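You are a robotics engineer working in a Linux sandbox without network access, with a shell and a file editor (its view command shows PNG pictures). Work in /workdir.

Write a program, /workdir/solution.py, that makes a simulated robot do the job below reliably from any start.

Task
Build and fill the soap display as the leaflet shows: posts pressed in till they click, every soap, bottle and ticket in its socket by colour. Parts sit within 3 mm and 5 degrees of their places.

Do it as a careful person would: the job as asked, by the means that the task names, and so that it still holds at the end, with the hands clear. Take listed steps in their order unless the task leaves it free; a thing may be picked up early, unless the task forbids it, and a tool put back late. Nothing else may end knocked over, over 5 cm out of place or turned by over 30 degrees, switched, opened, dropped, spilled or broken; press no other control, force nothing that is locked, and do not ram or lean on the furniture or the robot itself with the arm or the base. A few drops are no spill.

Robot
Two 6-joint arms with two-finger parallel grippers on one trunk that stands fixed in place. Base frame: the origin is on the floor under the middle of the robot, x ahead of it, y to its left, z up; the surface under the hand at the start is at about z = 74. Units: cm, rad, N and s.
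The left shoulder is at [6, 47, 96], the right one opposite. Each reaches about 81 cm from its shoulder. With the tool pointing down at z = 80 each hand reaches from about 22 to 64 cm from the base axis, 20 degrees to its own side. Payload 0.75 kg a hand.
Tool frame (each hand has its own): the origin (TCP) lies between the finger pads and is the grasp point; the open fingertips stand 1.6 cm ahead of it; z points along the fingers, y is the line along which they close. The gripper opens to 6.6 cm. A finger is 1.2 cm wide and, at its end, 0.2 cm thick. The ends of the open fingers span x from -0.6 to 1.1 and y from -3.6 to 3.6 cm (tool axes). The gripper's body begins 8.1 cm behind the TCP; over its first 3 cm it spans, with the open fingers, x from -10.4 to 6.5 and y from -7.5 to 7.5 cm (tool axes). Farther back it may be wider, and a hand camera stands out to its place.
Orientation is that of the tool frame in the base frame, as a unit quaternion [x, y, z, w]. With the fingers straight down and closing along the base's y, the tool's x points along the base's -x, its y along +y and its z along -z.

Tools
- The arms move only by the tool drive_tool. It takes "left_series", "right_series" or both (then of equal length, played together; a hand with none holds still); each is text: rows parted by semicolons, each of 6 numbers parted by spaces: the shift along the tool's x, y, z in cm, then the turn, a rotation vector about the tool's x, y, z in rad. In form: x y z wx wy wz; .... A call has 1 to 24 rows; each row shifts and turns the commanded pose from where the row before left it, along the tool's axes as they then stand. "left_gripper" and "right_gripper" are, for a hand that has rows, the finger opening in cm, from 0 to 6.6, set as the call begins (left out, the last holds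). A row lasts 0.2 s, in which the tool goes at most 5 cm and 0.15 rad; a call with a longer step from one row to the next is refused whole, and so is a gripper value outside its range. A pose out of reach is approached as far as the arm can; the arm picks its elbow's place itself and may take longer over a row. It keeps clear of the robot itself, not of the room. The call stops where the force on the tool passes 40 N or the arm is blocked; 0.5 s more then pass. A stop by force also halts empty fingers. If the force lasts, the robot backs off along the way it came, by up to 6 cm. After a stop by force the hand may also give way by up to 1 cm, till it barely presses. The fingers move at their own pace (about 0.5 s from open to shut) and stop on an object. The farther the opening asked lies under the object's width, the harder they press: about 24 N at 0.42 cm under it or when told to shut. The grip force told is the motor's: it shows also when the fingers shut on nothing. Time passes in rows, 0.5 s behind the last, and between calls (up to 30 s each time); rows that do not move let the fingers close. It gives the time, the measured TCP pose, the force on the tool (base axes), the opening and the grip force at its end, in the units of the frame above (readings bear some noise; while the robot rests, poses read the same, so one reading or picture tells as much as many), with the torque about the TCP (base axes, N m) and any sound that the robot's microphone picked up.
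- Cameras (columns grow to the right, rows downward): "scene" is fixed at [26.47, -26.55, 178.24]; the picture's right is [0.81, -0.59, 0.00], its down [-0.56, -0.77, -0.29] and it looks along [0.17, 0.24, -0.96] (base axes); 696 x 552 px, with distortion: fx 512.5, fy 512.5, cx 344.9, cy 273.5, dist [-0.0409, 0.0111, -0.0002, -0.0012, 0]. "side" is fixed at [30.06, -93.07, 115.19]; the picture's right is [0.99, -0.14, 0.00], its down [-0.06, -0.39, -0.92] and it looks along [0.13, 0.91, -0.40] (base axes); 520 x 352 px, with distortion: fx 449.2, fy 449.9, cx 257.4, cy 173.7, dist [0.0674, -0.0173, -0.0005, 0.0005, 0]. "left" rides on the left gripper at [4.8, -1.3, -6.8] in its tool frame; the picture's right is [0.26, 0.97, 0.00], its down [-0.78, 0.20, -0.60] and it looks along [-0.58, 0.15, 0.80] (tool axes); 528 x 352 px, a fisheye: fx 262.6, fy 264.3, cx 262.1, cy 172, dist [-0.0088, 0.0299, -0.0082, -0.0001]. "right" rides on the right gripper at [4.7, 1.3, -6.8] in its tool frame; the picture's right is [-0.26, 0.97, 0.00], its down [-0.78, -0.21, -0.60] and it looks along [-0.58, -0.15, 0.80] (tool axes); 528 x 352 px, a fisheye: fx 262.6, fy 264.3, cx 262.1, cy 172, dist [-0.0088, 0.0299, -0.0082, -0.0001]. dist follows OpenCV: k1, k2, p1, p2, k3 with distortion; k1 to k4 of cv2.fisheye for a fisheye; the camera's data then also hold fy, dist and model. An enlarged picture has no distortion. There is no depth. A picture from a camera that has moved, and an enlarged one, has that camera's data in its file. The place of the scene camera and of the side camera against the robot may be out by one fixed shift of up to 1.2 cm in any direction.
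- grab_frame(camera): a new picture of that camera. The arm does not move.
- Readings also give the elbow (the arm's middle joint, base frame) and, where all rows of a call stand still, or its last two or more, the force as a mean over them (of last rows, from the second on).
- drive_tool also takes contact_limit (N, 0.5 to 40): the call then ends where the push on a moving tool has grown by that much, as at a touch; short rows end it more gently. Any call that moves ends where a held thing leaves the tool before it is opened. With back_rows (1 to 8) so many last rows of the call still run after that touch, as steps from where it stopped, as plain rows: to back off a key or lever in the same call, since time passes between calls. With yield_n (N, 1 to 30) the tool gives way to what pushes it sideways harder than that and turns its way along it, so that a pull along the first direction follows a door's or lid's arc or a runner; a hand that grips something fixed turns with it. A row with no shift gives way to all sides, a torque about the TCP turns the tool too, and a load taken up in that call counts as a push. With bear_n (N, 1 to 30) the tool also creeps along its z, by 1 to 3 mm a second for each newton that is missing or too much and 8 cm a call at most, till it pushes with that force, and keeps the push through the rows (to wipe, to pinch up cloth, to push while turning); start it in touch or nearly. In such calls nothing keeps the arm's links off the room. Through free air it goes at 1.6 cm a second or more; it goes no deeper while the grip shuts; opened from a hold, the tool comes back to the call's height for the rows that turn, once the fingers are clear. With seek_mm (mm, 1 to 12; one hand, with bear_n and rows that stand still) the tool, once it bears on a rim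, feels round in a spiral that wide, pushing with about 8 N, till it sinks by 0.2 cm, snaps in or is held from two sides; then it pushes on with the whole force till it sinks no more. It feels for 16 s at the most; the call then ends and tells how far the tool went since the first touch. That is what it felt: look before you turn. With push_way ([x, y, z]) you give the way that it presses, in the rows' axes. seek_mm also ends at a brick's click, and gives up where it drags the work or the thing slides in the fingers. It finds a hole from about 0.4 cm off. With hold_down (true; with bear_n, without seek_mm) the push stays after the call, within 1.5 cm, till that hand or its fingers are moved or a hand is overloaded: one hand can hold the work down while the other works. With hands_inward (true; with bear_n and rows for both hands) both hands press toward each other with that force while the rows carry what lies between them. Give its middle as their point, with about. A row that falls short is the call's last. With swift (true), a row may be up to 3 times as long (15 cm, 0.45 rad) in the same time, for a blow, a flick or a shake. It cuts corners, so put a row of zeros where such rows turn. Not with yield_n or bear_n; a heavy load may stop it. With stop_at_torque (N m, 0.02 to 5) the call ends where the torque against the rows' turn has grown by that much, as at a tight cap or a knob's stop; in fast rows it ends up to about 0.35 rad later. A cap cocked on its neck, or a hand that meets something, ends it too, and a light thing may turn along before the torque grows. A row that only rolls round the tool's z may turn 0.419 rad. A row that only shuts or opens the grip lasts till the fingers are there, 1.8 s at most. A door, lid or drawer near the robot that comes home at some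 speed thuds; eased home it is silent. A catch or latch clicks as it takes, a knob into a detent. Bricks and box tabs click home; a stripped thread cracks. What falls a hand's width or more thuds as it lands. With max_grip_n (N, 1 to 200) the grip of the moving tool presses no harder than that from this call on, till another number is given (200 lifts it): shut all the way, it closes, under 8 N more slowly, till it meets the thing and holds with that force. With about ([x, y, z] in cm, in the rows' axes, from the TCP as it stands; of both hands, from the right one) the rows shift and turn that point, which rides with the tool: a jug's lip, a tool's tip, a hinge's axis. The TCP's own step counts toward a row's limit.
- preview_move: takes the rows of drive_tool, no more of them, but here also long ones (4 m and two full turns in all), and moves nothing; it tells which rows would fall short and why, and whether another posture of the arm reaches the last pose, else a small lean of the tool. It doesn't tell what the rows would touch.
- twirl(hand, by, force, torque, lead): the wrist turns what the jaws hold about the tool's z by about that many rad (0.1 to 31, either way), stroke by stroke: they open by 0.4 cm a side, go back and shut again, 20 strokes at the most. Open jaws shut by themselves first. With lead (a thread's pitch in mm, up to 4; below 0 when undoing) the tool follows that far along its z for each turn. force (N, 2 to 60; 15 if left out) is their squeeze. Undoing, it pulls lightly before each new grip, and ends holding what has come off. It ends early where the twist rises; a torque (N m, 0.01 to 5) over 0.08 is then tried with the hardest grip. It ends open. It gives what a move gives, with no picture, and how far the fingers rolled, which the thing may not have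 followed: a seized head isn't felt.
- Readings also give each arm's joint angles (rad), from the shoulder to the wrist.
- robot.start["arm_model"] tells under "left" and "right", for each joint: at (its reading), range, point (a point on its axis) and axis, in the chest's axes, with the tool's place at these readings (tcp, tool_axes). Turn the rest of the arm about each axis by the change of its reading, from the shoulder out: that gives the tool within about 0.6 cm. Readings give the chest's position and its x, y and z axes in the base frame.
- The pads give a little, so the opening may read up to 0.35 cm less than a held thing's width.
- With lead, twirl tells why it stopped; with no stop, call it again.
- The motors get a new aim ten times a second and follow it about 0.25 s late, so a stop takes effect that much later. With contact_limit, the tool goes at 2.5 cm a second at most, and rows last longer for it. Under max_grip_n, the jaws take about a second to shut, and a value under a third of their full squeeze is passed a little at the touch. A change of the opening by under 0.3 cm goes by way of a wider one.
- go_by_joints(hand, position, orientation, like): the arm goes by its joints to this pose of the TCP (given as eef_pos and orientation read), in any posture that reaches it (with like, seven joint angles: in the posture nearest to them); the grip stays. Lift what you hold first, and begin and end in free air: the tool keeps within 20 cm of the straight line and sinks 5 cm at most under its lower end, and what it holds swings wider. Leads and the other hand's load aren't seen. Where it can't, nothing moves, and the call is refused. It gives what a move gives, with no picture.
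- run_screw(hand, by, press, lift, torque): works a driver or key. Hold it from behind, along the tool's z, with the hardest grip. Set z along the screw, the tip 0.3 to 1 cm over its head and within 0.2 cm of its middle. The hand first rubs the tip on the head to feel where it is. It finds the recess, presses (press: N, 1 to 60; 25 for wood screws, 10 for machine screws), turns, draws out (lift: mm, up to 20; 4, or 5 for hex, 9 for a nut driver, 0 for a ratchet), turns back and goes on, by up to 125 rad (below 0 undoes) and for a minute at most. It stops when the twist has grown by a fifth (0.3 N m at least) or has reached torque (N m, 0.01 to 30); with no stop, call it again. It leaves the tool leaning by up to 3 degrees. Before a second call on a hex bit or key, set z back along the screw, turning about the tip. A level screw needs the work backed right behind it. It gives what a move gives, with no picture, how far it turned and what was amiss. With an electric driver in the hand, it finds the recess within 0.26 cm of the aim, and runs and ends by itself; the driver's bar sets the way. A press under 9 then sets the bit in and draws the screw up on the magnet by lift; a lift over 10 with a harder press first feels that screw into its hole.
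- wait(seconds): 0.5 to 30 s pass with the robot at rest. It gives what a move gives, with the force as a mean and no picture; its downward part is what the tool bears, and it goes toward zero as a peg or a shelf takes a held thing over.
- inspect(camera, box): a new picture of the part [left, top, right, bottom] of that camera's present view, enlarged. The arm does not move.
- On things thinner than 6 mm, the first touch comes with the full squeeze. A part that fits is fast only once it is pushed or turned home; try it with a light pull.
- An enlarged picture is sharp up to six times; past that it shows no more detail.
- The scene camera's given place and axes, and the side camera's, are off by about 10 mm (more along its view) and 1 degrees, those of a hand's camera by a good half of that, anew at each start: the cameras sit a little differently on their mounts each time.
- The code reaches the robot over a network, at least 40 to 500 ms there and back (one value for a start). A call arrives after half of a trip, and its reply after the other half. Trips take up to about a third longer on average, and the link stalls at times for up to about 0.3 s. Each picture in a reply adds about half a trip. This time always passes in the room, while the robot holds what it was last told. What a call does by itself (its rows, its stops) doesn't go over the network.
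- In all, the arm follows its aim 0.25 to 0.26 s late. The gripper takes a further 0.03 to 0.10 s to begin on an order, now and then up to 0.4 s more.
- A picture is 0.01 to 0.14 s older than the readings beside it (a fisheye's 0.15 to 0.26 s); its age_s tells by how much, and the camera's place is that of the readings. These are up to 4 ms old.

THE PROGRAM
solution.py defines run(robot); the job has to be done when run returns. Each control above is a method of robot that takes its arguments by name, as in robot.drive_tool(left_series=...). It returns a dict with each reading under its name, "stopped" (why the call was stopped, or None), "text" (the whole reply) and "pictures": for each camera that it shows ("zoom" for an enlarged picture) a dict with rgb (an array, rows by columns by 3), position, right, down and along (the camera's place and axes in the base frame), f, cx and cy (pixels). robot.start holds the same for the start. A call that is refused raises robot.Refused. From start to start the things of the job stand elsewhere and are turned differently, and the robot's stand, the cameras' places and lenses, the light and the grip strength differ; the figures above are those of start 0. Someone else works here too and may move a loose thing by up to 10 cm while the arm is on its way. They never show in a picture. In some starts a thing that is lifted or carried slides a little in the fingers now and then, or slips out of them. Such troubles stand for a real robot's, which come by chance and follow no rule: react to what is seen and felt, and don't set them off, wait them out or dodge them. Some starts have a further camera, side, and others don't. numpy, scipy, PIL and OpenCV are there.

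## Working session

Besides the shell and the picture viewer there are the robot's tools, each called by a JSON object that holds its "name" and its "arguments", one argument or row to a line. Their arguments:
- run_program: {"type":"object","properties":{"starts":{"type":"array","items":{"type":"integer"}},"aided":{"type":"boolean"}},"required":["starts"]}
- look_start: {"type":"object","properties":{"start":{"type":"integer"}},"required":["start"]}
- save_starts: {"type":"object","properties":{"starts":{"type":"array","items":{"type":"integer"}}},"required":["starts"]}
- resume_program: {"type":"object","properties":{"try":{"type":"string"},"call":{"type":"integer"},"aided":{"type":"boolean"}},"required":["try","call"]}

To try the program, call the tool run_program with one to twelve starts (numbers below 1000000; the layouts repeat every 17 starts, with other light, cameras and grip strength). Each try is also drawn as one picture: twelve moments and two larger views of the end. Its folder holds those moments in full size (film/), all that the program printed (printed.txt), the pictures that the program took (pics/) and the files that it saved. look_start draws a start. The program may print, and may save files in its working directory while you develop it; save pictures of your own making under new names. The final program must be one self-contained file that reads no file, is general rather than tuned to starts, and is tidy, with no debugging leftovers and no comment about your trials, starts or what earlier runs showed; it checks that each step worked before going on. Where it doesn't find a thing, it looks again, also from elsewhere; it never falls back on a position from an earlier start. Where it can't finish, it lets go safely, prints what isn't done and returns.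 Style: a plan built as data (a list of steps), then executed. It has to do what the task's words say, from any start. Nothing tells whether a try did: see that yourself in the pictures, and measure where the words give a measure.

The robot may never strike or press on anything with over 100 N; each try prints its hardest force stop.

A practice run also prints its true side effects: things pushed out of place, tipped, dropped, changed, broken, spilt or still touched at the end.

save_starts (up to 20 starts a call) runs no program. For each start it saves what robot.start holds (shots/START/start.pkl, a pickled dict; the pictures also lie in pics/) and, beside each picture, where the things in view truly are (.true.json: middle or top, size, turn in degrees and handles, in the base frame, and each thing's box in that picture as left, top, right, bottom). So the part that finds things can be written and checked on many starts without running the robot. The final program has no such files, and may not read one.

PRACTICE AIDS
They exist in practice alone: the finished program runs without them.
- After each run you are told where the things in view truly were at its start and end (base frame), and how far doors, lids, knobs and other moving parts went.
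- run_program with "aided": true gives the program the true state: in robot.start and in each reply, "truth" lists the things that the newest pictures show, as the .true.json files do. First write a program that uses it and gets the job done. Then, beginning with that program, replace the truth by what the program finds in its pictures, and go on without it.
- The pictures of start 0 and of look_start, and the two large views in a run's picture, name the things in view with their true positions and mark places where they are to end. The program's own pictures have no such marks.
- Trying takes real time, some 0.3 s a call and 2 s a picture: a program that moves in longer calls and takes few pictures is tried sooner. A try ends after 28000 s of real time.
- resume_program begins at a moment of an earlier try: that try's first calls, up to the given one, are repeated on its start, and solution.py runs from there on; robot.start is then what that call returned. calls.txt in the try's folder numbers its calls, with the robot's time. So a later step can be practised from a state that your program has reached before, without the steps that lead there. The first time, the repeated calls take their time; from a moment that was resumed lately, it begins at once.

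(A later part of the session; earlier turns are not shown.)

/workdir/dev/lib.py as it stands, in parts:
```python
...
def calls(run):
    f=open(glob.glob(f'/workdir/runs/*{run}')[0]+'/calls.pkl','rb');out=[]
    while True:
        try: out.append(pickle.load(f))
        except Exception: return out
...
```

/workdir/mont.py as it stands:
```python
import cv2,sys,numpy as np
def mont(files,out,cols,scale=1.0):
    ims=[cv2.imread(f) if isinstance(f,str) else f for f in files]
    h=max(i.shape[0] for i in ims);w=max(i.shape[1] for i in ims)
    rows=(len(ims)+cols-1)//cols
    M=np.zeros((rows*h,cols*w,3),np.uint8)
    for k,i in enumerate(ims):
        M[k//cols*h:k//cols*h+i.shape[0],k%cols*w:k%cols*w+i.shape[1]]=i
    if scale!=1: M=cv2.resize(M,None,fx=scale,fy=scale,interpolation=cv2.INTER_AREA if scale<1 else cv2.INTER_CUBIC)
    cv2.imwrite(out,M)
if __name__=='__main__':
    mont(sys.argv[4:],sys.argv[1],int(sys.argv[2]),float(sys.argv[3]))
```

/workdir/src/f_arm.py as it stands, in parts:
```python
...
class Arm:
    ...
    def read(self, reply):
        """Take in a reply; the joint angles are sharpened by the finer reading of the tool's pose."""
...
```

```bash
cd /workdir && dev/lg 015_start177 | grep -v rehearsed | cut -c1-190 | head -230
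```

```text
[10 7] ends wood base [.77, .31] [-.006 .004 1.]
[11 7] ends white post [.84, .94] [1. -.003 .]
[12 7] ends white post [.86, .98] [.99 -.143 .003]
[80 133] bundle [.67, .73, .77, .85, .82, .77, .74, .83, .83, .79, .78, .74, .75, .79, .79, .8, .81, .71, .87] [-.16 -.194 -.051 .002 -.002 .]
[80 133] cal [.01 .03 .03 .07 .01 .06 .07 .04 .03 .08 .05 .05 .08 .05 .08 .06 .05 .03]
[80 133] saved cal real 209 
[80 133] === carry wood support None right arm 10.172 pad [-.4 . 3.] dir [1. . .2]
[83 150] sight wood support .92 103 [-.103 .062 -.006]
[86 155] shut [.04 .1 -.12] 5.08 5.2
[89 161] set down [-.07 .14 .33 .01 -. .]
[93 166] sight wood support .777 87 [-.078 .131 -.013]
[93 166] saved real 246 
[93 166] === carry wood support None right arm 9.603 pad [-.4 . 3.] dir [1. . -.]
[96 171] sight wood support .894 84 [-.031 -.046 -.001]
[99 177] shut [.05 .01 .11] 5.08 5.2
[102 182] set down [-.1 -.09 -.14 -. . .]
[106 187] sight wood support .832 79 [-.129 -.048 -.005]
[106 187] saved real 274 
[106 187] === carry wood support (-12.3, 2.6, 0 left arm 6.073 pad [-.5 . 6.4] dir [.8 . -.6]
[111 196] sight wood support .941 95 [-.009 .055 .001]
[114 201] shut [.04 -.06 .05] 3.08 3.2
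[115 203] refused swing [.843 .573 1.802 1.093 .713 1.246] [.144 .382 1.581 .955 1.277 -1.841]
[122 217] measure [[.89, 76.], [.65, 71.], [.87, 110.]] base [145, 64, 107] [-.012 -.092 -.002] sd [.06 .06 .02]
[122 217] gauge: pad at [-.43 . 6.88] was [-.45 . 6.4] turn [-. .01 -.] off [-.2 -.14 2.01 -.01 .01 .] 3.08
[123 221] peck to .5 [.06 .07 .97 .01 -.01 .] [-. 1. 7.] 
[124 222] peck to -.6 [.23 .03 -.02 . -.01 .01] [-8. 2. 9.] 
[124 222] SEATED wood support pecks 1
[130 227] measure [[.87, 75.], [.68, 62.], [.83, 92.]] base [216, 59, 112] [.004 -.015 .001] sd [.06 .06 .02]
[130 227] verify [-.05 .03 -.07 . . .]
[130 227] saved real 331 TRUTH shelf support [. -.1 -.] tilt 180
[130 227] === carry wood support (12.3, 2.6, 0 right arm .487 pad [.5 -. 3.] dir [-.9 . -.5]
[135 237] sight wood support .988 80 [.048 .075 .002]
[138 242] shut [.07 .07 .01] 5.08 5.2
[145 250] measure [[.94, 66.], [.56, 71.], [.53, 46.]] base [180, 81, 120] [-.022 -.003 .001] sd [.05 .06 .02]
[145 250] gauge: pad at [.35 .16 2.89] was [.45 -. 3.] turn [-. .01 .] off [.15 -.22 2.55 -.01 -.02 -.] 5.08
[146 254] peck to .5 [-.01 .02 1.01 -. .01 -.] [-10. -9. 11.] 
[147 255] peck to -.6 [-.54 .06 1.03 . .03 .01] [-11. -8. 16.] 
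[148 258] peck to .5 [.09 -.12 1.06 -. .01 -.] [-8. -5. 8.] 
[149 260] peck to .5 [.1 .07 1.05 -. .01 -.] [-9. -5. 9.] 
[153 261] measure [[.96, 68.], [.69, 88.], [.57, 50.]] base [174, 84, 114] [-.016 .01 .] sd [.05 .06 .02]
[153 261] gauge: pad at [.32 .17 2.84] was [.35 .16 2.89] turn [-. .15 .01] off [.58 .1 2.36 -.01 -.15 -.01] 5.08
[154 265] peck to .5 [.16 -.1 .93 -. .01 -.] [-9. -6. 8.] 
[155 266] peck to -.6 [.12 -.03 -.02 -. .01 .] [-10. -8. 10.] 
[155 266] SEATED wood support pecks 4
[161 271] measure [[.98, 58.], [.71, 76.], [.59, 65.]] base [87, 87, 147] [-.011 -.005 .] sd [.06 .06 .02]
[161 271] verify [.05 .07 -.05 -. -.01 .]
[161 271] saved real 396 TRUTH shelf support [. .2 -.] tilt 180
[161 271] === carry wood shelf (0, 2.6, 5.5 left arm 1.358 pad [. . .9] dir [.2 . -1.]
[166 281] sight wood shelf .992 132 [.113 .219 .]
[171 289] shut [-.09 -.03 -.05] 5.16 5.2
[178 297] measure [[.98, 126.], [.95, 187.]] base [62, 66] [.072 .036 .] sd [.04 .05 .02]
[178 297] owners [[.11, -.03, -.0], [.01, .11, .01]] [[.75, 12.], [.65, 17.]]
[178 297] gauge: pad at [-.13 .03 .93] was [. . .9] turn [-. -.01 .] off [.13 .02 2.48 -. -. .01] 5.16
[179 300] peck to .5 [.12 .02 .74 . -.01 -.] [3. -3. 6.] 
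[180 302] peck to -.6 [.34 .06 .75 . -.02 .] [-1. 1. 17.] 
[181 304] peck to .5 [-.07 -.14 .73 -. -. -.] [3. -3. 7.] 
[182 305] peck to -.6 [.13 -.06 .72 .01 -.01 .] [3. -2. 16.] 
[183 307] peck to .5 [-.09 .04 .72 . -.01 -.] [-1. -1. 8.] 
[184 308] peck to -.6 [.01 .06 .68 .01 -.01 .] [1. -2. 17.] 
[187 310] measure [[.95, 121.], [.95, 182.]] base [58, 72] [.024 -.006 -.] sd [.04 .05 .02]
[187 310] owners [[-.01, -.0, .0], [-.04, -.02, -.0]] [[.6, 6.], [.6, 6.]]
[187 310] gauge: pad at [-.14 -. 1.61] was [-.13 .03 .93] turn [.01 .01 -.] off [-.1 -.06 1.12 -.02 .02 .] 5.12
[188 313] peck to .5 [-.29 -.1 .25 -. . -.] [2. -2. 2.] 
[189 315] peck to -.6 [-.08 -.03 .03 . -.01 -.] [6. -5. 13.] 
[189 315] SEATED wood shelf pecks 4
[195 320] measure [[.99, 133.], [.94, 196.], [.89, 115.]] base [117, 74, 182] [-.044 -.021 .] sd [.04 .04 .02]
[195 320] owners [[.18, -.05, -.01], [-.02, -.05, -.0]] [[.25, 4.], [.69, 41.]]
[195 320] verify [-.06 -.02 .02 -. -. -.]
[195 320] saved real 473 TRUTH bottle shelf [-. -.1 .] tilt 0
[195 320] === carry purple soap None left arm .008 pad [. .4 4.4] dir [-. -.3 -.9]
[199 334] sight purple soap .973 36 [.004 -.004 .003]
[202 340] shut [-.02 -.08 -.1] 3.92 4.0
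[207 348] set down [.18 -.14 .09 -.01 -.01 -.]
[211 353] sight purple soap .973 36 [-.033 -.023 -.]
[211 353] === slide left arm [. -6.2 -.3] [-4.764 -1.515 .06]
[216 362] sight wood base .992 121 [-.013 .117 -.001]
[219 367] shut [-.02 .01 -.14] 3.92 3.92
[220 369] behind [-1.98 -1.26 .01 -. .02 -.02] [16. -8. -7.] 3.92
[221 370] behind [-1.51 -1.18 -. -.01 .02 -.05] [14. -2. -7.] 3.92
[222 371] behind [-.36 -.51 -.03 -.01 .01 -.06] [9. 4. -1.] 3.92
[227 377] slid: to plan [-.032 .709 .059] to felt [.021 .022 .004] [(0.992, 124, (0.8571428571428571, 138]
[227 377] saved real 553 TRUTH bottle shelf [-.1 .1 .] tilt 0
[227 377] === slide left arm [. -6.2 -.3] [-7.476 -.605 .004]
[231 391] sight wood base .994 161 [-.032 .1 .001]
[237 401] shut [.03 -.15 .04] 3.92 3.92
[238 403] behind [-1.83 -.73 .01 .01 .01 -.03] [13. -7. -9.] 3.92
[239 404] behind [-1.24 -.62 -.02 .01 .01 -.05] [13. -4. -6.] 3.92
[240 406] behind [-.37 -.36 -.04 -. .01 -.05] [12. -3. -9.] 3.92
[245 411] slid: to plan [-.16 .522 .057] to felt [-.081 -.05 .009] [(0.99375, 159, (0.9289940828402367, 157]
[245 411] saved real 604 TRUTH bottle shelf [.1 .1 .] tilt 0
[245 411] === carry white post None right arm 10.719 pad [. .3 10.5] dir [. -1. -.]
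[249 425] sight white post .989 91 [.144 .019 -.]
[252 430] shut [.1 -.13 -.06] 1.48 1.6
[256 438] set down [.14 .17 .08 .01 -. .]
[260 443] sight white post .989 91 [-.16 .097 -.01]
[260 443] saved real 653 TRUTH bottle shelf [.1 .1 .] tilt 0
[260 443] === carry white post (-8.0, 6.6, 0 left arm 6.931 pad [-. -.3 14.] dir [. .8 -.6]
[267 454] sight white post .909 120 [-.022 .11 -.003]
[271 460] shut [.07 .12 -.26] 1.48 1.6
[278 469] measure [[.75, 50.], [.79, 85.], [.75, 131.]] base [14, 53, 38] [.06 .015 .002] sd [.07 .06 .04]
[278 469] gauge: pad at [.03 -.44 13.8] was [-. -.3 14.] turn [-.01 . -.] off [.36 .06 2.92 .01 -.01 -.01] 1.48
[279 472] peck to .6 [.08 .38 1.19 .01 -.01 -.] [-2. 3. 8.] 
[280 474] peck to .6 [.08 .26 1.32 .02 -. -.01] [-3. 1. 11.] 
[281 476] peck to .6 [-.04 .05 1.3 .02 . .] [-. 1. 10.] 
[282 478] peck to -1.3 [.54 1.3 1.22 .05 -.01 -.] [-1. 2. 24.] 
[286 480] measure [[.7, 40.], [.71, 74.], [.78, 103.]] base [9, 50, 42] [.014 -.057 -.001] sd [.07 .07 .05]
[286 480] gauge: pad at [.04 -.4 13.77] was [.03 -.44 13.8] turn [.01 -.11 .01] off [-.58 -1.32 2.44 -.1 .02 .01] 1.48
[287 484] peck to .6 [-.42 -.71 1.23 .02 -. .01] [-1. . 10.] 
[288 486] peck to .6 [-.05 -.54 1.22 .01 -. -.] [-. -. 10.] 
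[289 488] peck to .6 [-.14 -.18 1.22 .01 .01 -.] [-3. 3. 8.] 
[293 489] measure [[.81, 44.], [.77, 85.], [.79, 119.]] base [9, 56, 38] [-.017 .029 .] sd [.07 .06 .04]
[293 489] gauge: pad at [.04 -.41 13.73] was [.04 -.4 13.77] turn [-. -.03 .] off [-.19 -.61 2.35 -.03 .01 -.01] 1.48
[294 493] peck to .6 [.23 .05 1.28 .02 -. .] [-. . 10.] 
[295 495] peck to .6 [.02 -.12 1.27 .01 -. -.] [-2. 1. 9.] 
[296 497] peck to .6 [.11 -.02 1.27 .01 -. -.] [-. 1. 9.] 
[300 498] measure [[.79, 42.], [.81, 89.], [.78, 119.]] base [9, 60, 34] [-.013 .018 .] sd [.07 .06 .04]
[300 498] gauge: pad at [.04 -.37 13.68] was [.04 -.41 13.73] turn [-.01 -.04 -.01] off [.13 -.63 2.44 -.04 -.01 -.01] 1.48
[301 502] peck to .6 [.13 .04 1.32 .01 -.01 .01] [-1. . 8.] 
[302 504] peck to .6 [.17 .08 1.33 .01 -.01 .01] [-. 1. 9.] 
[303 506] peck to .6 [.31 .21 1.29 .02 -. -.] [-1. -1. 9.] 
[307 507] measure [[.81, 43.], [.77, 86.], [.81, 121.]] base [7, 52, 33] [.018 -.031 .001] sd [.07 .07 .05]
[307 507] gauge: pad at [.04 -.37 13.73] was [.04 -.37 13.68] turn [. -.03 -.] off [-.15 -.54 2.15 -.03 .01 .01] 1.48
[308 511] peck to .6 [-.31 .05 1.24 .01 -.01 .] [. 2. 8.] 
[309 513] peck to .6 [-.18 -.35 1.23 .01 -. -.] [-2. 2. 10.] 
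[310 515] peck to .6 [.07 -.28 1.25 .01 -.01 -.] [. -. 8.] 
[314 516] measure [[.8, 40.], [.75, 82.], [.75, 116.]] base [6, 53, 28] [-.031 .015 -.001] sd [.07 .07 .05]
[314 516] gauge: pad at [.04 -.36 13.68] was [.04 -.37 13.73] turn [-. -.03 .] off [-.14 -.53 2.37 -.03 .01 -.] 1.48
[315 520] peck to .6 [-.17 .07 .85 . -. .] [1. -2. 4.] 
[316 522] peck to -1.3 [.02 .67 .18 .03 -.01 .01] [-7. 5. 18.] SNAP
[316 522] SEATED white post pecks 16
[322 527] measure [[.9, 65.], [.73, 80.], [.76, 146.]] base [39, 45, 30] [-.026 .046 .001] sd [.07 .07 .06]
[322 527] verify [.01 . .15 . -. -.02]
[322 527] saved real 795 
[322 527] === carry white post None right arm 5.621 pad [. .3 10.5] dir [-. -1. -.]
[326 534] sight white post .935 87 [-.053 -.083 -.001]
[329 539] shut [-.03 -.13 -.01] 1.48 1.6
[330 541] no route right arm 2.5 [.731 .897 1.019 .048 1.255 -2.365] [.567 .387 1.979 .052 .806 -2.677]
[333 547] set down [.05 .09 .06 . . .]
[337 552] sight white post .946 87 [-.083 .167 -.009]
[337 552] saved real 825 
[337 552] === carry white post (8.0, 6.6, 0 right arm .651 pad [-. -.3 10.5] dir [. .9 -.5]
[345 566] sight white post .989 94 [.138 .101 .001]
[348 572] shut [-.07 .06 -.03] 1.48 1.6
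[355 579] measure [[.84, 59.], [.85, 170.], [.74, 101.]] base [0, 71, 32] [.031 -.133 -.002] sd [.07 .06 .04]
[355 579] gauge: pad at [.12 -.31 10.5] was [-. -.3 10.5] turn [.02 . .01] off [-.07 -.13 2.57 -. -.01 -.01] 1.48
[356 583] peck to .6 [-.2 .13 1.17 .01 -. .01] [-1. 1. 6.] 
[357 585] peck to .6 [.15 .08 1.26 .01 -.01 .01] [-4. -8. 7.] 
[358 587] peck to .6 [-.06 .09 .95 . . -.01] [1. 2. 3.] 
[359 589] peck to -1.3 [-.14 .28 .16 .02 . -.01] [-7. -7. 13.] SNAP
[359 589] SEATED white post pecks 3
[365 594] measure [[.49, 40.], [.91, 172.], [.7, 135.]] base [0, 69, 41] [.014 .03 .] sd [.07 .06 .04]
[365 594] verify [-.11 .07 .14 . . -.01]
[365 594] saved real 883 
[365 594] === carry teal header (0, 6.6, 19.3 right arm 4.346 pad [. . 5.7] dir [-.8 . -.6]
[371 605] sight teal header .516 32 [-.009 -.049 .]
[374 610] shut [.08 -.03 -.04] .48 .6
[380 617] measure [[.64, 23.], [.96, 103.]] base [28, 0] [.067 .007 .004] sd [.04 .07 .04]
[380 617] owners [[-.02, -.09, .06], [-.26, .37, -.05]] [[.87, 85.], [.84, 112.]]
[380 617] gauge: pad at [-.21 -.13 5.89] was [. . 5.7] turn [-. -.01 .01] off [.46 -.13 2.68 -.02 -.02 .] .48
[381 620] peck to 1.6 [.12 .13 1.37 -. -.01 -.] [12. 12. 3.] 
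[382 622] peck to -.6 [-.07 .15 -.21 . .01 -.] [8. 7. 4.] 
[382 622] SEATED teal header pecks 1
[387 627] measure [[.89, 56.], [.83, 111.]] base [74, 2] [-.041 -.023 -.003] sd [.04 .06 .04]
[387 627] owners [[-.08, .13, -.02], [-.05, .12, .02]] [[.8, 113.], [.73, 120.]]
[387 627] verify [-.35 .01 -.04 .01 -. -.]
[387 627] saved real 925 TRUTH header board [-.3 .1 .] tilt 0
[387 627] === slide left arm [-11.2 -6.2 -.3] [4.914 -.815 -.302]
[393 644] sight wood base .967 58 [-.081 .116 -.]
[396 649] shut [-. -.06 .01] 3.92 3.92
[397 651] behind [.81 -.22 .12 -.01 -.01 -.] [-10. 8. 2.] 3.92
[398 653] behind [.34 -.37 .15 -.02 -.02 .] [-14. 9. 7.] 3.92
[399 654] behind [.33 -.37 .17 -.03 -.03 .01] [-16. 12. 8.] 3.92
[404 658] slid: to plan [-.364 .68 .002] to felt [.132 .214 .009] [(0.953125, 61, (0.9779735682819384, 222]
[404 658] saved real 967 TRUTH header board [-1. . .] tilt 0
[404 658] === carry orange bottle (-8.1, 2.6, 6.1 left arm .0 pad [. . 4.4] dir [-.3 .8 -.5]
[412 676] sight orange bottle .789 30 [-.026 -.005 .1]
[416 683] shut [-.1 -.04 -.16] 3.08 3.2
[418 687] refused swing [-.538 .178 1.647 .49 1.89 -1.008] [1.198 .211 2.024 -1.231 1.114 2.099]
[425 701] measure [[.28, 7.], [.21, 4.], [.48, 20.]] base [0, 3, 17] [-.035 -.166 .] sd [.07 .05 .04]
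[425 701] owners [[-.04, .13, -.01]] [[.95, 174.]]
[425 701] gauge: pad at [-.11 -.05 4.8] was [. -. 4.4] turn [.01 . -.01] off [.16 .13 2.39 . -.02 .] 3.04
[426 704] peck to .6 [-.05 .08 .82 . -. .] [2. -2. 3.] 
[427 706] peck to -.6 [-.03 .09 -.25 . -.01 -.] [. -1. 4.] 
[427 706] SEATED orange bottle pecks 1
[433 711] measure [[.83, 25.], [.47, 9.], [.81, 38.]] base [0, 6, 41] [.066 -.005 -.] sd [.05 .05 .03]
[433 711] owners [[-.06, .09, -.01]] [[.96, 269.]]
[433 711] verify [-.03 -.13 -.04 -.01 -.01 -.]
[433 711] saved real 1037 TRUTH orange hand wash bottle [-. -. .] tilt 0
[433 711] === carry white bottle (-2.7, 2.6, 6.1 left arm .0 pad [. . 4.4] dir [-.3 .8 -.5]
[440 726] sight white bottle .879 29 [-.037 .109 -.069]
[443 731] shut [-.1 -.01 -.14] 3.04 3.2
[445 735] refused swing [-.466 .176 1.959 -1.977 -1.049 -.024] [1.303 -.102 1.825 -1.562 1.304 1.698]
[452 747] measure [[.54, 13.], [.32, 6.], [.77, 33.]] base [4, 3, 21] [-.046 .012 -.001] sd [.05 .05 .03]
[452 747] owners [[-.04, .11, -.01]] [[.96, 202.]]
[452 747] gauge: pad at [-.1 -.13 4.76] was [. -. 4.4] turn [.01 .01 -.01] off [.37 .22 2.46 -. -.02 -.] 3.04
[453 750] peck to .6 [-.12 .05 .43 . . .] [-1. 2. 2.] 
[454 752] peck to -.6 [.16 .19 -.23 .01 -. -.01] [-2. 1. 6.] 
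[454 752] SEATED white bottle pecks 1
[460 757] measure [[.87, 26.], [.68, 13.], [.77, 36.]] base [22, 20, 53] [.023 .083 .001] sd [.05 .05 .03]
[460 757] owners [[.01, -.01, -.0]] [[.87, 260.]]
[460 757] verify [.1 .03 -.03 -.01 -.01 .]
[460 757] saved real 1099 
[460 757] === carry white bottle (2.7, 2.6, 6.1 left arm .335 pad [-. . 4.4] dir [-.3 .7 -.6]
[466 768] sight white bottle .857 30 [-.562 .215 .041]
[469 773] shut [.09 .01 .] 3.04 3.2
[470 775] refused swing [.102 .322 2.367 -.664 -.473 .376] [.968 -.338 1.866 -.581 1.271 .425]
[477 787] measure [[.5, 13.], [.82, 18.]] base [27, 12] [-.023 .087 .002] sd [.05 .05 .06]
[477 787] owners [[-.01, -.04, .0]] [[.81, 130.]]
[477 787] gauge: pad at [-.03 -.27 5.09] was [-. . 4.4] turn [-.01 . .01] off [-.02 .35 2.02 -. .01 -.] 3.04
[478 790] peck to .6 [-.13 .13 .51 . . .] [2. -1. 2.] 
[479 792] peck to -.6 [-.01 .42 .37 .02 . -.01] [1. -2. 8.] 
[479 792] SEATED white bottle pecks 1
[485 797] measure [[.12, 4.], [.09, 2.], [., .]] base [49, 21, 31] [-.027 -.028 .] sd [.1 .09 .2]
[485 797] owners [[.03, -.04, .0]] [[.84, 245.]]
[485 797] verify [.09 -.01 -. -.01 . .]
[485 797] saved real 1138 
[485 797] === carry orange bottle (8.1, 2.6, 6.1 left arm 1.169 pad [. -. 5.4] dir [-.2 .6 -.8]
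[491 807] sight orange bottle .422 19 [-.016 .062 .045]
[494 812] shut [.05 .07 .06] 3.08 3.2
[501 820] measure [[.61, 25.], [., .]] base [110, 20] [.067 .059 -.002] sd [.07 .1 .05]
[501 820] owners [[.0, -.05, -.02]] [[.69, 106.]]
[501 820] gauge: pad at [-.03 -.3 5.5] was [. -. 5.4] turn [-.03 .07 -.02] off [.01 .58 2.62 .07 -. .01] 3.04
[502 824] peck to .6 [.16 -.06 .97 .01 -.01 -.] [-. -. 6.] 
[503 825] peck to -.6 [.22 .37 .94 .02 -. -.01] [-3. 5. 13.] 
[504 827] peck to .6 [-.12 -.01 .91 .01 .01 .01] [3. -9. 7.] 
[505 829] peck to -.6 [-.04 .31 .89 .03 -. .] [-3. 6. 12.] 
[506 831] peck to .6 [-.2 -.2 .93 .01 . .] [2. -6. 6.] 
[507 832] peck to -.6 [.04 .3 .89 .03 -.01 -.01] [3. -7. 13.] 
[510 834] measure [[.68, 21.], [.27, 6.]] base [125, 31] [-.011 -.044 .] sd [.06 .06 .04]
[510 834] owners [[.08, -.07, -.01]] [[.72, 112.]]
```

```bash
cd /workdir && ls runs/015_start177 runs/015_start177/film | head -60; df -h /workdir | tail -1; du -sh runs
```

```text
runs/015_start177:
calls.pkl
calls.txt
film
film.png
fit
log.txt
pics
printed.txt
solution.py
state_106.pkl
state_130.pkl
state_161.pkl
state_195.pkl
state_227.pkl
state_245.pkl
state_260.pkl
state_322.pkl
state_337.pkl
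state_365.pkl
state_387.pkl
state_404.pkl
state_433.pkl
state_460.pkl
state_485.pkl
state_527.pkl
state_550.pkl
state_576.pkl
state_597.pkl
state_623.pkl
state_649.pkl
state_670.pkl
state_694.pkl
state_93.pkl
state_cal.pkl

runs/015_start177/film:
00_0s.png
01_40s.png
02_86s.png
03_124s.png
04_185s.png
05_261s.png
06_411s.png
07_564s.png
08_693s.png
09_812s.png
10_1001s.png
11_1145s.png
/dev/vda        252G  4.1G   78G   5% /
2.6G	runs
```

View /workdir/runs/015_start177/film.png

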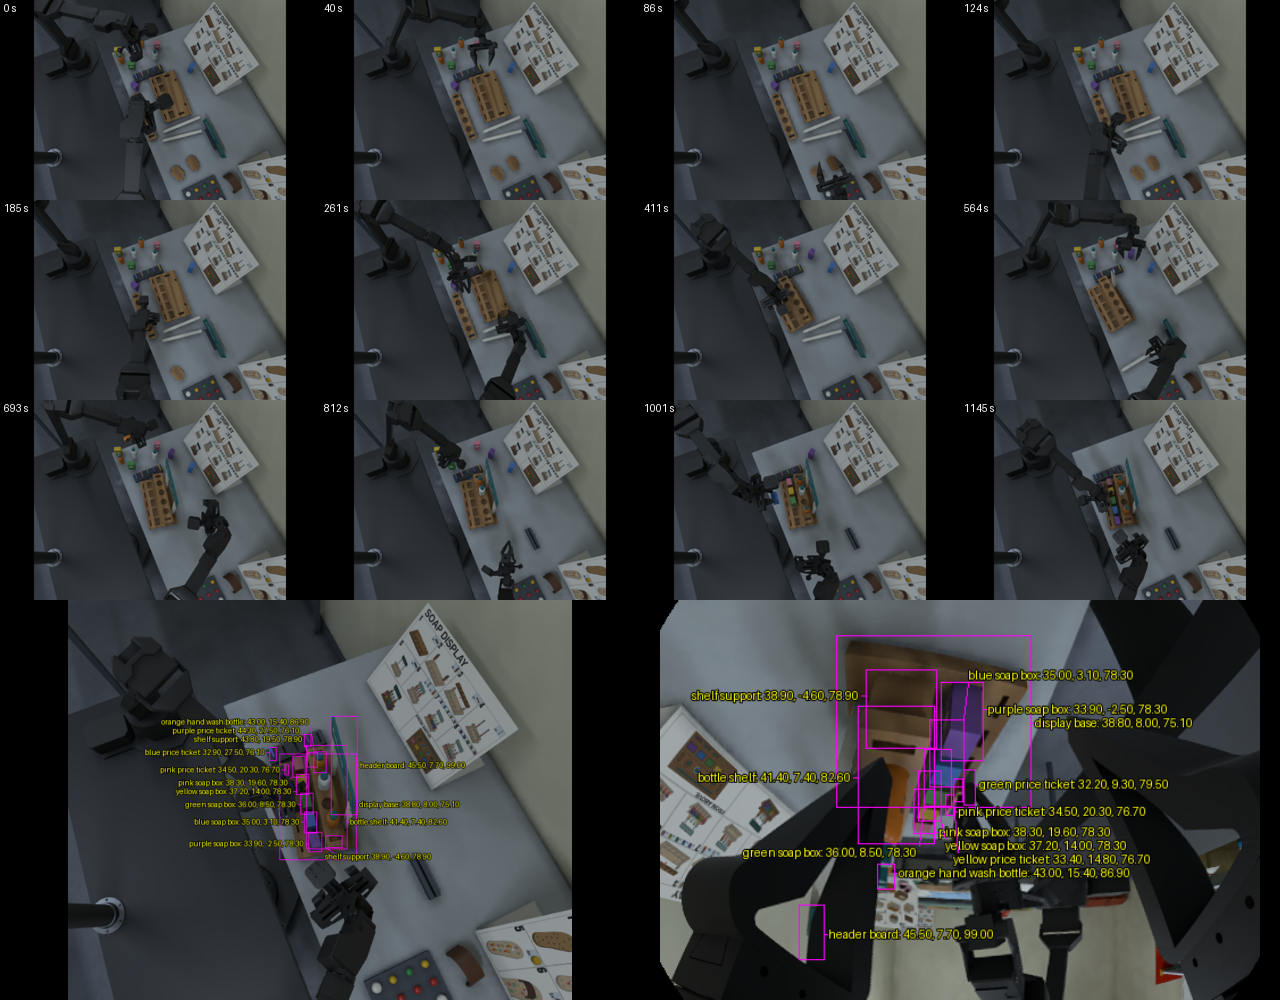

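```bash
cd /workdir && dev/lg 015_start177 | grep -v rehearsed | cut -c1-170 | tail -n +231
```

```text
[510 834] gauge: pad at [-.09 -.07 5.48] was [-.03 -.3 5.5] turn [.02 -.16 .02] off [.36 -1.42 2.53 -.17 -.02 .] 3.08
[511 838] peck to .6 [-.03 -.48 1.07 .01 . .] [-3. 4. 7.] 
[512 839] peck to -.6 [.08 -.06 1.01 .03 -.01 .] [. -. 13.] 
[513 841] peck to .6 [-.05 -.34 1. .01 -. .] [1. -3. 5.] 
[514 843] peck to -.6 [.07 -.04 .98 .03 -.01 -.] [-. 1. 13.] 
[515 845] peck to .6 [-.19 -.45 .99 . . .] [-3. 6. 6.] 
[516 846] peck to -.6 [.03 -.05 .97 .02 -.01 .] [-1. -. 12.] 
[519 848] measure [[.64, 18.], [.36, 8.]] base [104, 31] [-.015 .024 .] sd [.05 .15 .04]
[519 848] owners [[.09, -.09, -.01]] [[.77, 114.]]
[519 848] gauge: pad at [-.04 -.07 5.47] was [-.09 -.07 5.48] turn [.01 -.08 .01] off [.08 -.75 2.17 -.08 -. -.] 3.08
[520 851] peck to .6 [-.18 -.3 1.07 .01 . .01] [. -1. 5.] 
[521 853] peck to -.6 [-.07 -.12 -.12 .01 -. .] [1. -2. 5.] 
[521 853] SEATED orange bottle pecks 7
[527 858] measure [[.91, 39.], [.3, 7.], [.68, 28.]] base [104, 63, 75] [.024 -.068 .] sd [.05 .05 .03]
[527 858] owners [[-.06, -.04, .02]] [[.83, 266.]]
[527 858] verify [.01 -.03 -.05 -. -.01 .]
[527 858] saved real 1214 
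[527 858] === carry pink soap (-11.2, -2.9, -1.2 left arm .766 pad [. -.5 4.4] dir [. .6 -.8]
[532 866] sight pink soap .988 83 [-.061 .02 .011]
[535 872] shut [.02 .02 -.1] 3.92 4.0
[542 879] measure [[.85, 45.], [., .], [.95, 54.]] base [68, 14, 56] [.015 .049 -.001] sd [.07 .07 .03]
[542 879] gauge: pad at [-.06 -.56 4.4] was [. -.45 4.4] turn [.01 . .01] off [.28 .19 2.82 . -.01 -.02] 3.92
[543 883] peck to .6 [-.02 -.02 .62 -. -. -.01] [. -. 4.] 
[544 884] peck to -.6 [-.05 .22 .1 .01 . -.] [-7. 7. 18.] 
[544 884] SEATED pink soap pecks 1
[550 889] measure [[.97, 65.], [., .], [.93, 62.]] base [113, 12, 79] [-.024 -.031 .001] sd [.07 .07 .03]
[550 889] verify [.01 .09 .05 . . -.01]
[550 889] saved real 1256 TRUTH pink soap box [. .2 .] tilt 0
[550 889] === carry yellow soap (-5.6, -2.9, -1.2 left arm 2.156 pad [. -.5 5.5] dir [. .6 -.8]
[556 903] sight yellow soap .988 83 [.01 .036 .003]
[559 908] shut [-.13 .11 .01] 3.92 4.0
[561 913] refused swing [1.057 -.468 2.409 2.135 -1.129 .846] [1.018 -.043 2.214 -.422 -.179 .39]
[563 922] refused swing [1.015 -.043 2.222 -.442 -.182 .408] [1.039 .305 2.096 -1.154 .562 1.833]
[568 929] measure [[.99, 72.], [.81, 48.], [.98, 55.]] base [90, 85, 60] [-.03 -.012 .] sd [.06 .06 .02]
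[568 929] gauge: pad at [-.11 -.58 5.44] was [. -.45 5.5] turn [-. -. .] off [-.05 .07 2.78 -. . .] 3.92
[569 932] peck to .6 [.05 .03 .69 . -. -.] [-. -. 4.] 
[570 934] peck to -.6 [.06 .18 .01 .01 -. -.] [-6. 5. 14.] 
[570 934] SEATED yellow soap pecks 1
[576 939] measure [[.99, 66.], [.75, 50.], [.91, 61.]] base [135, 114, 89] [-.018 -.008 .] sd [.06 .06 .02]
[576 939] verify [.07 .04 .01 -.01 -. -.]
[576 939] saved real 1320 TRUTH yellow soap box [. .2 .] tilt 0
[576 939] === carry green soap (0.0, -2.9, -1.2 left arm 1.866 pad [. -.4 5.5] dir [. .3 -.9]
[580 948] sight green soap .988 83 [.051 -.062 .003]
[583 953] shut [.05 .05 -.12] 3.92 4.0
[590 964] measure [[.93, 69.], [.74, 37.]] base [129, 121] [.019 -.009 .001] sd [.06 .06 .02]
[590 964] gauge: pad at [-.14 -.32 5.51] was [. -.45 5.5] turn [. -.01 .] off [.12 -.18 2.86 . -.01 -.01] 3.92
[591 967] peck to .6 [.01 -.02 .42 . -. -.] [-. 1. 2.] 
[592 968] peck to -.6 [.01 .12 .06 .01 -. .] [-3. 2. 12.] 
[592 968] SEATED green soap pecks 1
[597 973] measure [[.99, 66.], [.88, 59.]] base [144, 134] [-.012 .005 -.] sd [.06 .06 .02]
[597 973] verify [.05 .1 .02 . -. -.]
[597 973] saved real 1357 TRUTH green soap box [. .1 .] tilt 0
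[597 973] === carry blue soap (5.6, -2.9, -1.2 left arm 3.081 pad [. -.5 5.5] dir [. .5 -.9]
[603 983] sight blue soap .988 83 [-.055 -.016 .005]
[608 992] shut [.07 .04 -.21] 3.92 4.0
[609 994] no route left arm 2.5 [.342 .913 .94 .351 .863 -.67] [1.155 .531 1.607 -.602 .799 1.366]
[615 1004] measure [[.96, 72.], [.93, 54.]] base [113, 115] [.014 .086 .] sd [.06 .06 .02]
[615 1004] gauge: pad at [-.07 -.4 6.01] was [. -.45 5.5] turn [-. .05 -.] off [.1 -.34 2.3 -.04 -.01 .] 3.92
[616 1007] peck to .6 [-.06 . .57 -. . -.] [. -1. 4.] 
[617 1009] peck to -.6 [. .14 .06 .01 . -.] [-2. 3. 10.] 
[617 1009] SEATED blue soap pecks 1
[623 1014] measure [[.99, 66.], [.99, 66.], [.78, 47.]] base [161, 134, 88] [-.011 -.053 -.001] sd [.06 .06 .02]
[623 1014] verify [.03 .04 .04 -. -. -.]
[623 1014] saved real 1405 TRUTH blue soap box [-. . .] tilt 0
[623 1014] === carry purple soap (11.2, -2.9, -1.2 left arm 1.85 pad [. -.5 5.5] dir [. .5 -.9]
[629 1024] sight purple soap .988 83 [.049 -.032 .004]
[635 1034] shut [.16 .01 -.01] 3.92 4.0
[642 1046] measure [[.97, 63.], [.78, 65.]] base [98, 61] [-.006 .131 .002] sd [.06 .06 .02]
[642 1046] gauge: pad at [-.02 -.46 5.39] was [. -.45 5.5] turn [. -. .] off [.17 .1 2.79 . -. -.01] 3.92
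[643 1049] peck to .6 [.01 .02 .6 . -. -.01] [. -2. 2.] 
[644 1050] peck to -.6 [.06 .13 .06 .01 -. -.01] [-3. 3. 10.] 
[644 1050] SEATED purple soap pecks 1
[649 1055] measure [[.99, 66.], [.82, 64.]] base [167, 48] [.026 -.054 -.001] sd [.06 .06 .02]
[649 1055] verify [.08 .08 .03 -. -. -.01]
[649 1055] saved real 1453 TRUTH purple soap box [. .1 .] tilt 0
[649 1055] === carry pink ticket (-11.2, -6.7, -1.2 left arm 1.231 pad [. . 2.6] dir [. .2 -1.]
[654 1064] sight pink ticket .921 58 [-. .007 .01]
[657 1069] shut [.16 -.07 -.01] 3.2 3.3
[663 1075] measure [[.95, 63.], [.08, 1.]] base [100, 0] [.056 -.037 -.001] sd [.08 .07 .07]
[663 1075] gauge: pad at [.01 -.14 2.82] was [. . 2.6] turn [-. .01 .] off [.03 -.05 2.67 .01 -. -.01] 3.2
[664 1078] peck to .6 [-.09 -.06 .58 -. . -.] [-. -. 4.] 
[665 1080] peck to -.6 [-.05 -.03 -.25 -. . -.] [-2. 2. 10.] 
[665 1080] SEATED pink ticket pecks 1
[670 1085] measure [[.5, 30.], [., .]] base [129, 6] [-.008 -.011 -.] sd [.1 .1 .13]
[670 1085] verify [-.03 -.28 -.33 -.07 .04 -.03]
[670 1085] saved real 1489 TRUTH pink price ticket [-.1 .1 .] tilt 0
[670 1085] === carry yellow ticket (-5.6, -6.7, -1.2 left arm .554 pad [. . 2.6] dir [. .2 -1.]
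[676 1095] sight yellow ticket .635 40 [-.058 .038 .017]
[679 1100] shut [.02 -.09 -.14] 3.2 3.3
[686 1109] measure [[.97, 59.], [.39, 20.]] base [80, 54] [-.01 -.077 -.001] sd [.06 .06 .03]
[686 1109] gauge: pad at [.02 .03 2.65] was [. . 2.6] turn [-.01 -.01 -.02] off [.03 .01 2.67 -.01 -.01 .02] 3.2
[687 1112] peck to .6 [-.02 .34 1.23 .01 -. -.] [-4. 7. 17.] 
[688 1114] peck to .6 [-.11 -.01 1.08 .01 . -.] [1. -. 4.] 
[689 1116] peck to -.6 [-.1 .04 .04 .01 . .] [-3. 4. 15.] 
[689 1116] SEATED yellow ticket pecks 2
[694 1121] measure [[.79, 48.], [.46, 33.]] base [123, 60] [-.045 .034 -.] sd [.07 .07 .04]
[694 1121] verify [.01 .04 .02 . -. -.01]
[694 1121] saved real 1548 TRUTH yellow price ticket [-. .1 .] tilt 0
[694 1121] === carry green ticket (0.0, -6.7, -1.2 left arm 1.109 pad [. . 2.6] dir [. .2 -1.]
[699 1130] sight green ticket .683 43 [-.032 .069 .006]
[702 1135] shut [.02 -.05 -.03] 3.2 3.3
[709 1144] measure [[.27, 17.], [.31, 16.]] base [78, 56] [.058 -.087 -.] sd [.07 .16 .1]
[709 1144] Traceback (most recent call last:
 File "solution.py", line 1894, in run
 w=Job(Rec(robot;w.park(;w.bench.survey(;w.calibrate(;save(w,'cal';w.build(;w.park(;log('DONE'
 ~~~~~~~^^
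 File "solution.py", line 1812, in build
 self.carry(move
 ~~~~~~~~~~^^^^^^
 File "solution.py", line 1745, in carry
 self.seat(move
 ~~~~~~~~~^^^^^^
 File "solution.py", line 1709, in seat
 seat = self.gauge(move
 File "solution.py", line 1683, in gauge
 raise Trouble(f"the {thing} is not to be seen in the hand"
<run_path>.Trouble: the green ticket is not to be seen in the hand
```

```bash
cd /workdir && ls runs/015_start177/fit | grep -E "^04(66|77|85)|^0709" ; python3 mont.py v/a.png 3 0.8 runs/015_start177/fit/0466* runs/015_start177/fit/0477* runs/015_start177/fit/0485*
```

```text
0466_s_0.jpg
0477_m_0.jpg
0477_m_1.jpg
0485_m_0.jpg
0485_m_1.jpg
0485_m_2.jpg
0709_m_0.jpg
0709_m_1.jpg
```

View /workdir/v/a.png

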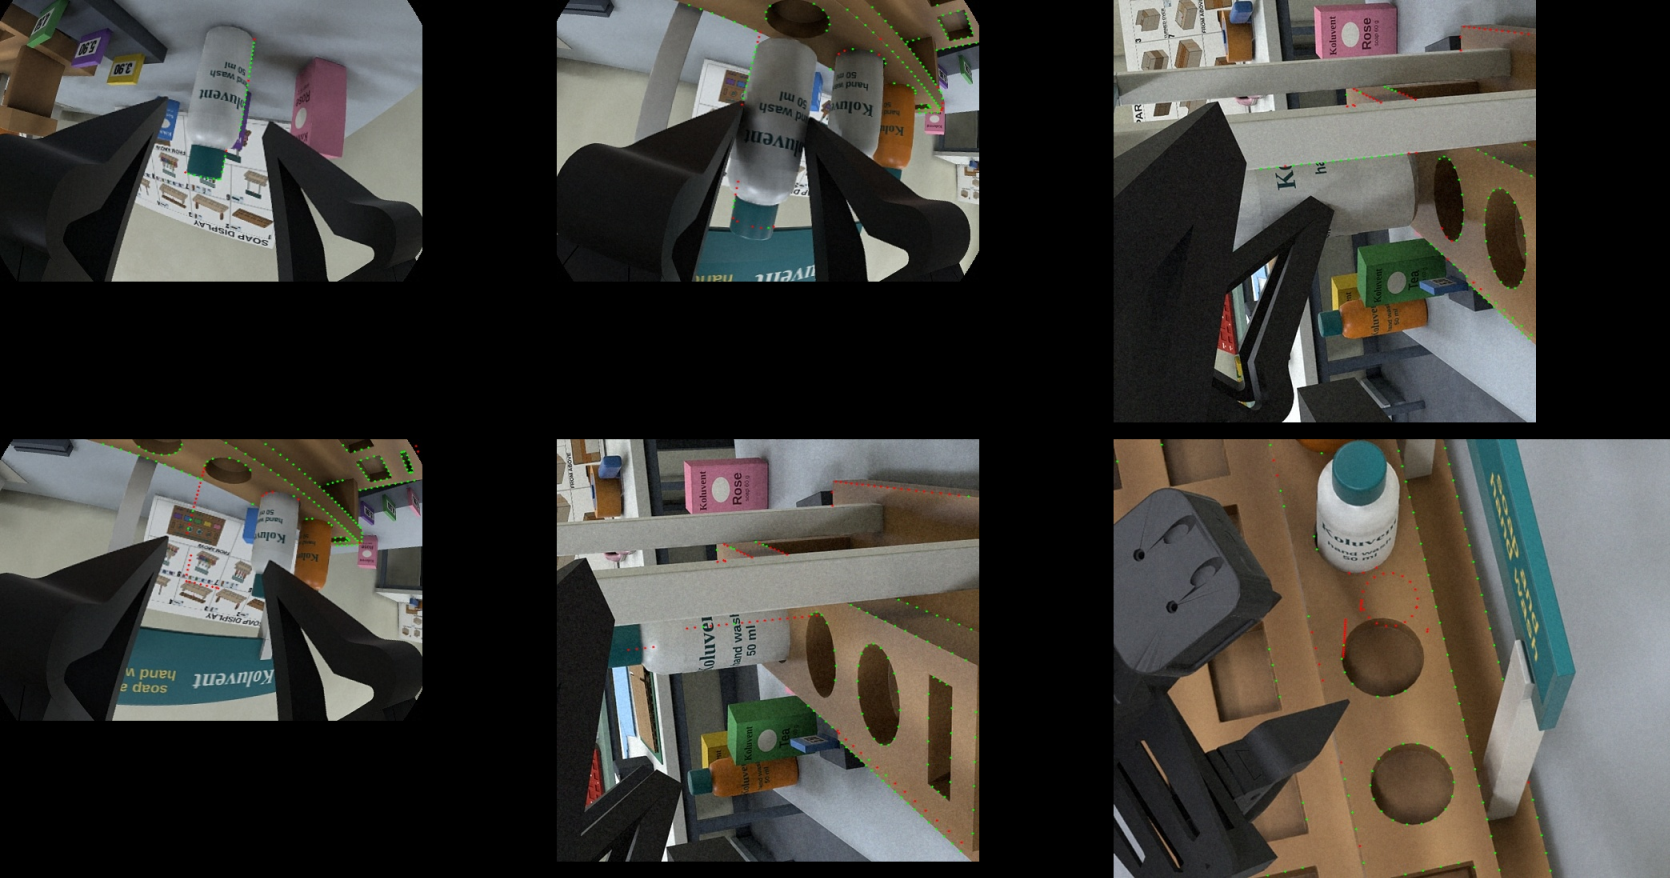

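```bash
cd /workdir && cat > /tmp/t.py <<'E'
exec(open('/workdir/dev/lib.py').read())
C=calls('015_start177')
for i in range(474,486):
    n,k,r=C[i]
    print(i,n,{a:(b if len(str(b))<40 else '..') for a,b in k.items()},r.get('stopped'),r.get('left_gripper_width'),r.get('left_grip_force'),r.get('left_ft_force'), [l for l in r.get('text','').split('\n') if 'heard' in l or 'stop' in l])
    for t in r.get('truth') or []:
        if 'bottle' in t['name'] and 'shelf' not in t['name']: print('    ',t['name'],t['centre'],t.get('tilt'))
print(C[479][2]['text'])
E
python3 /tmp/t.py; cat runs/015_start177/printed.txt | tail -40; ls runs/015_start177/pics | tail -3
```

```text
474 go_by_joints {'hand': 'left', 'position': '..', 'like': '..', 'orientation': '..'} None 3.04 33.5 [-0.3, 0.6, 2.3] []
     orange hand wash bottle [43.0, 15.4, 86.9] 0
475 drive_tool {'left_series': '..'} None 3.04 32.6 [2.5, -6.1, -1.3] []
     orange hand wash bottle [43.0, 15.4, 86.9] 0
476 grab_frame {'camera': 'left'} None None None None []
     orange hand wash bottle [43.0, 15.4, 86.9] 0
477 inspect {'camera': 'right', 'box': [167, 108, 298, 239]} None None None None []
     orange hand wash bottle [43.0, 15.4, 86.9] 0
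478 drive_tool {'left_series': '..'} None 3.04 32.7 [2.4, -1.1, 2.5] []
     orange hand wash bottle [43.0, 15.4, 86.9] 0
479 drive_tool {'left_series': '..'} None 3.04 32.8 [0.9, -1.8, 7.9] []
     orange hand wash bottle [43.1, 15.3, 86.9] 1
480 drive_tool {'left_series': '..'} None 3.04 32.9 [2.6, -7.9, 0.9] []
     orange hand wash bottle [43.0, 15.4, 86.9] 0
481 drive_tool {'left_series': '..', 'left_gripper': 4.74} None 4.72 0.1 [-0.4, -0.1, -1.7] ['heard: thud']
     orange hand wash bottle [43.0, 15.4, 86.9] 0
482 drive_tool {'left_series': '..'} None 4.72 0.0 [3.8, -9.8, -3.1] ['heard: thud']
     orange hand wash bottle [43.0, 15.4, 86.9] 0
483 grab_frame {'camera': 'left'} None None None None []
     orange hand wash bottle [43.0, 15.4, 86.9] 0
484 inspect {'camera': 'right', 'box': [189, 102, 320, 234]} None None None None []
     orange hand wash bottle [43.0, 15.4, 86.9] 0
485 inspect {'camera': 'scene', 'box': [303, 235, 419, 327]} None None None None []
     orange hand wash bottle [43.0, 15.4, 86.9] 0
time: 791.5
left_eef_pos: [40.22, 5.27, 88.02]
left_orientation: [-0.082, 0.901, 0.03, 0.425]
left_ft_force: [0.9, -1.8, 7.9]
left_torque: [0.24, -0.07, 0.09]
left_gripper_width: 3.04
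left_grip_force: 32.8
left_joint angles: [1.164, 0.637, 0.0, 1.489, -1.035, 1.052, 1.911]
left_elbow: [14.91, 26.21, 116.6]
right_eef_pos: [44.5, -17.05, 91.18]
right_orientation: [0.787, -0.122, 0.272, -0.539]
right_ft_force: [2.0, 0.2, -3.3]
right_torque: [0.01, 0.0, 0.04]
right_gripper_width: 6.56
right_grip_force: 0.0
right_joint angles: [0.483, 0.335, 0.0, 2.271, 2.52, 0.836, 1.569]
right_elbow: [19.71, -39.8, 122.41]
left joints allow a turn about the tool's z of: [4.887, -1.047]
chest position: [-0.02, 0.01, 96.0]
chest axes: [[1.0, 0.0, 0.0001], [0.0, 1.0, 0.0], [-0.0001, 0.0, 1.0]]
772_left.png
773_zoom.json
773_zoom.png
```

```bash
cd /workdir && python3 mont.py v/a.png 2 1.2 runs/015_start177/film/09_812s.png runs/015_start177/film/11_1145s.png
```

```text
(no output)
```

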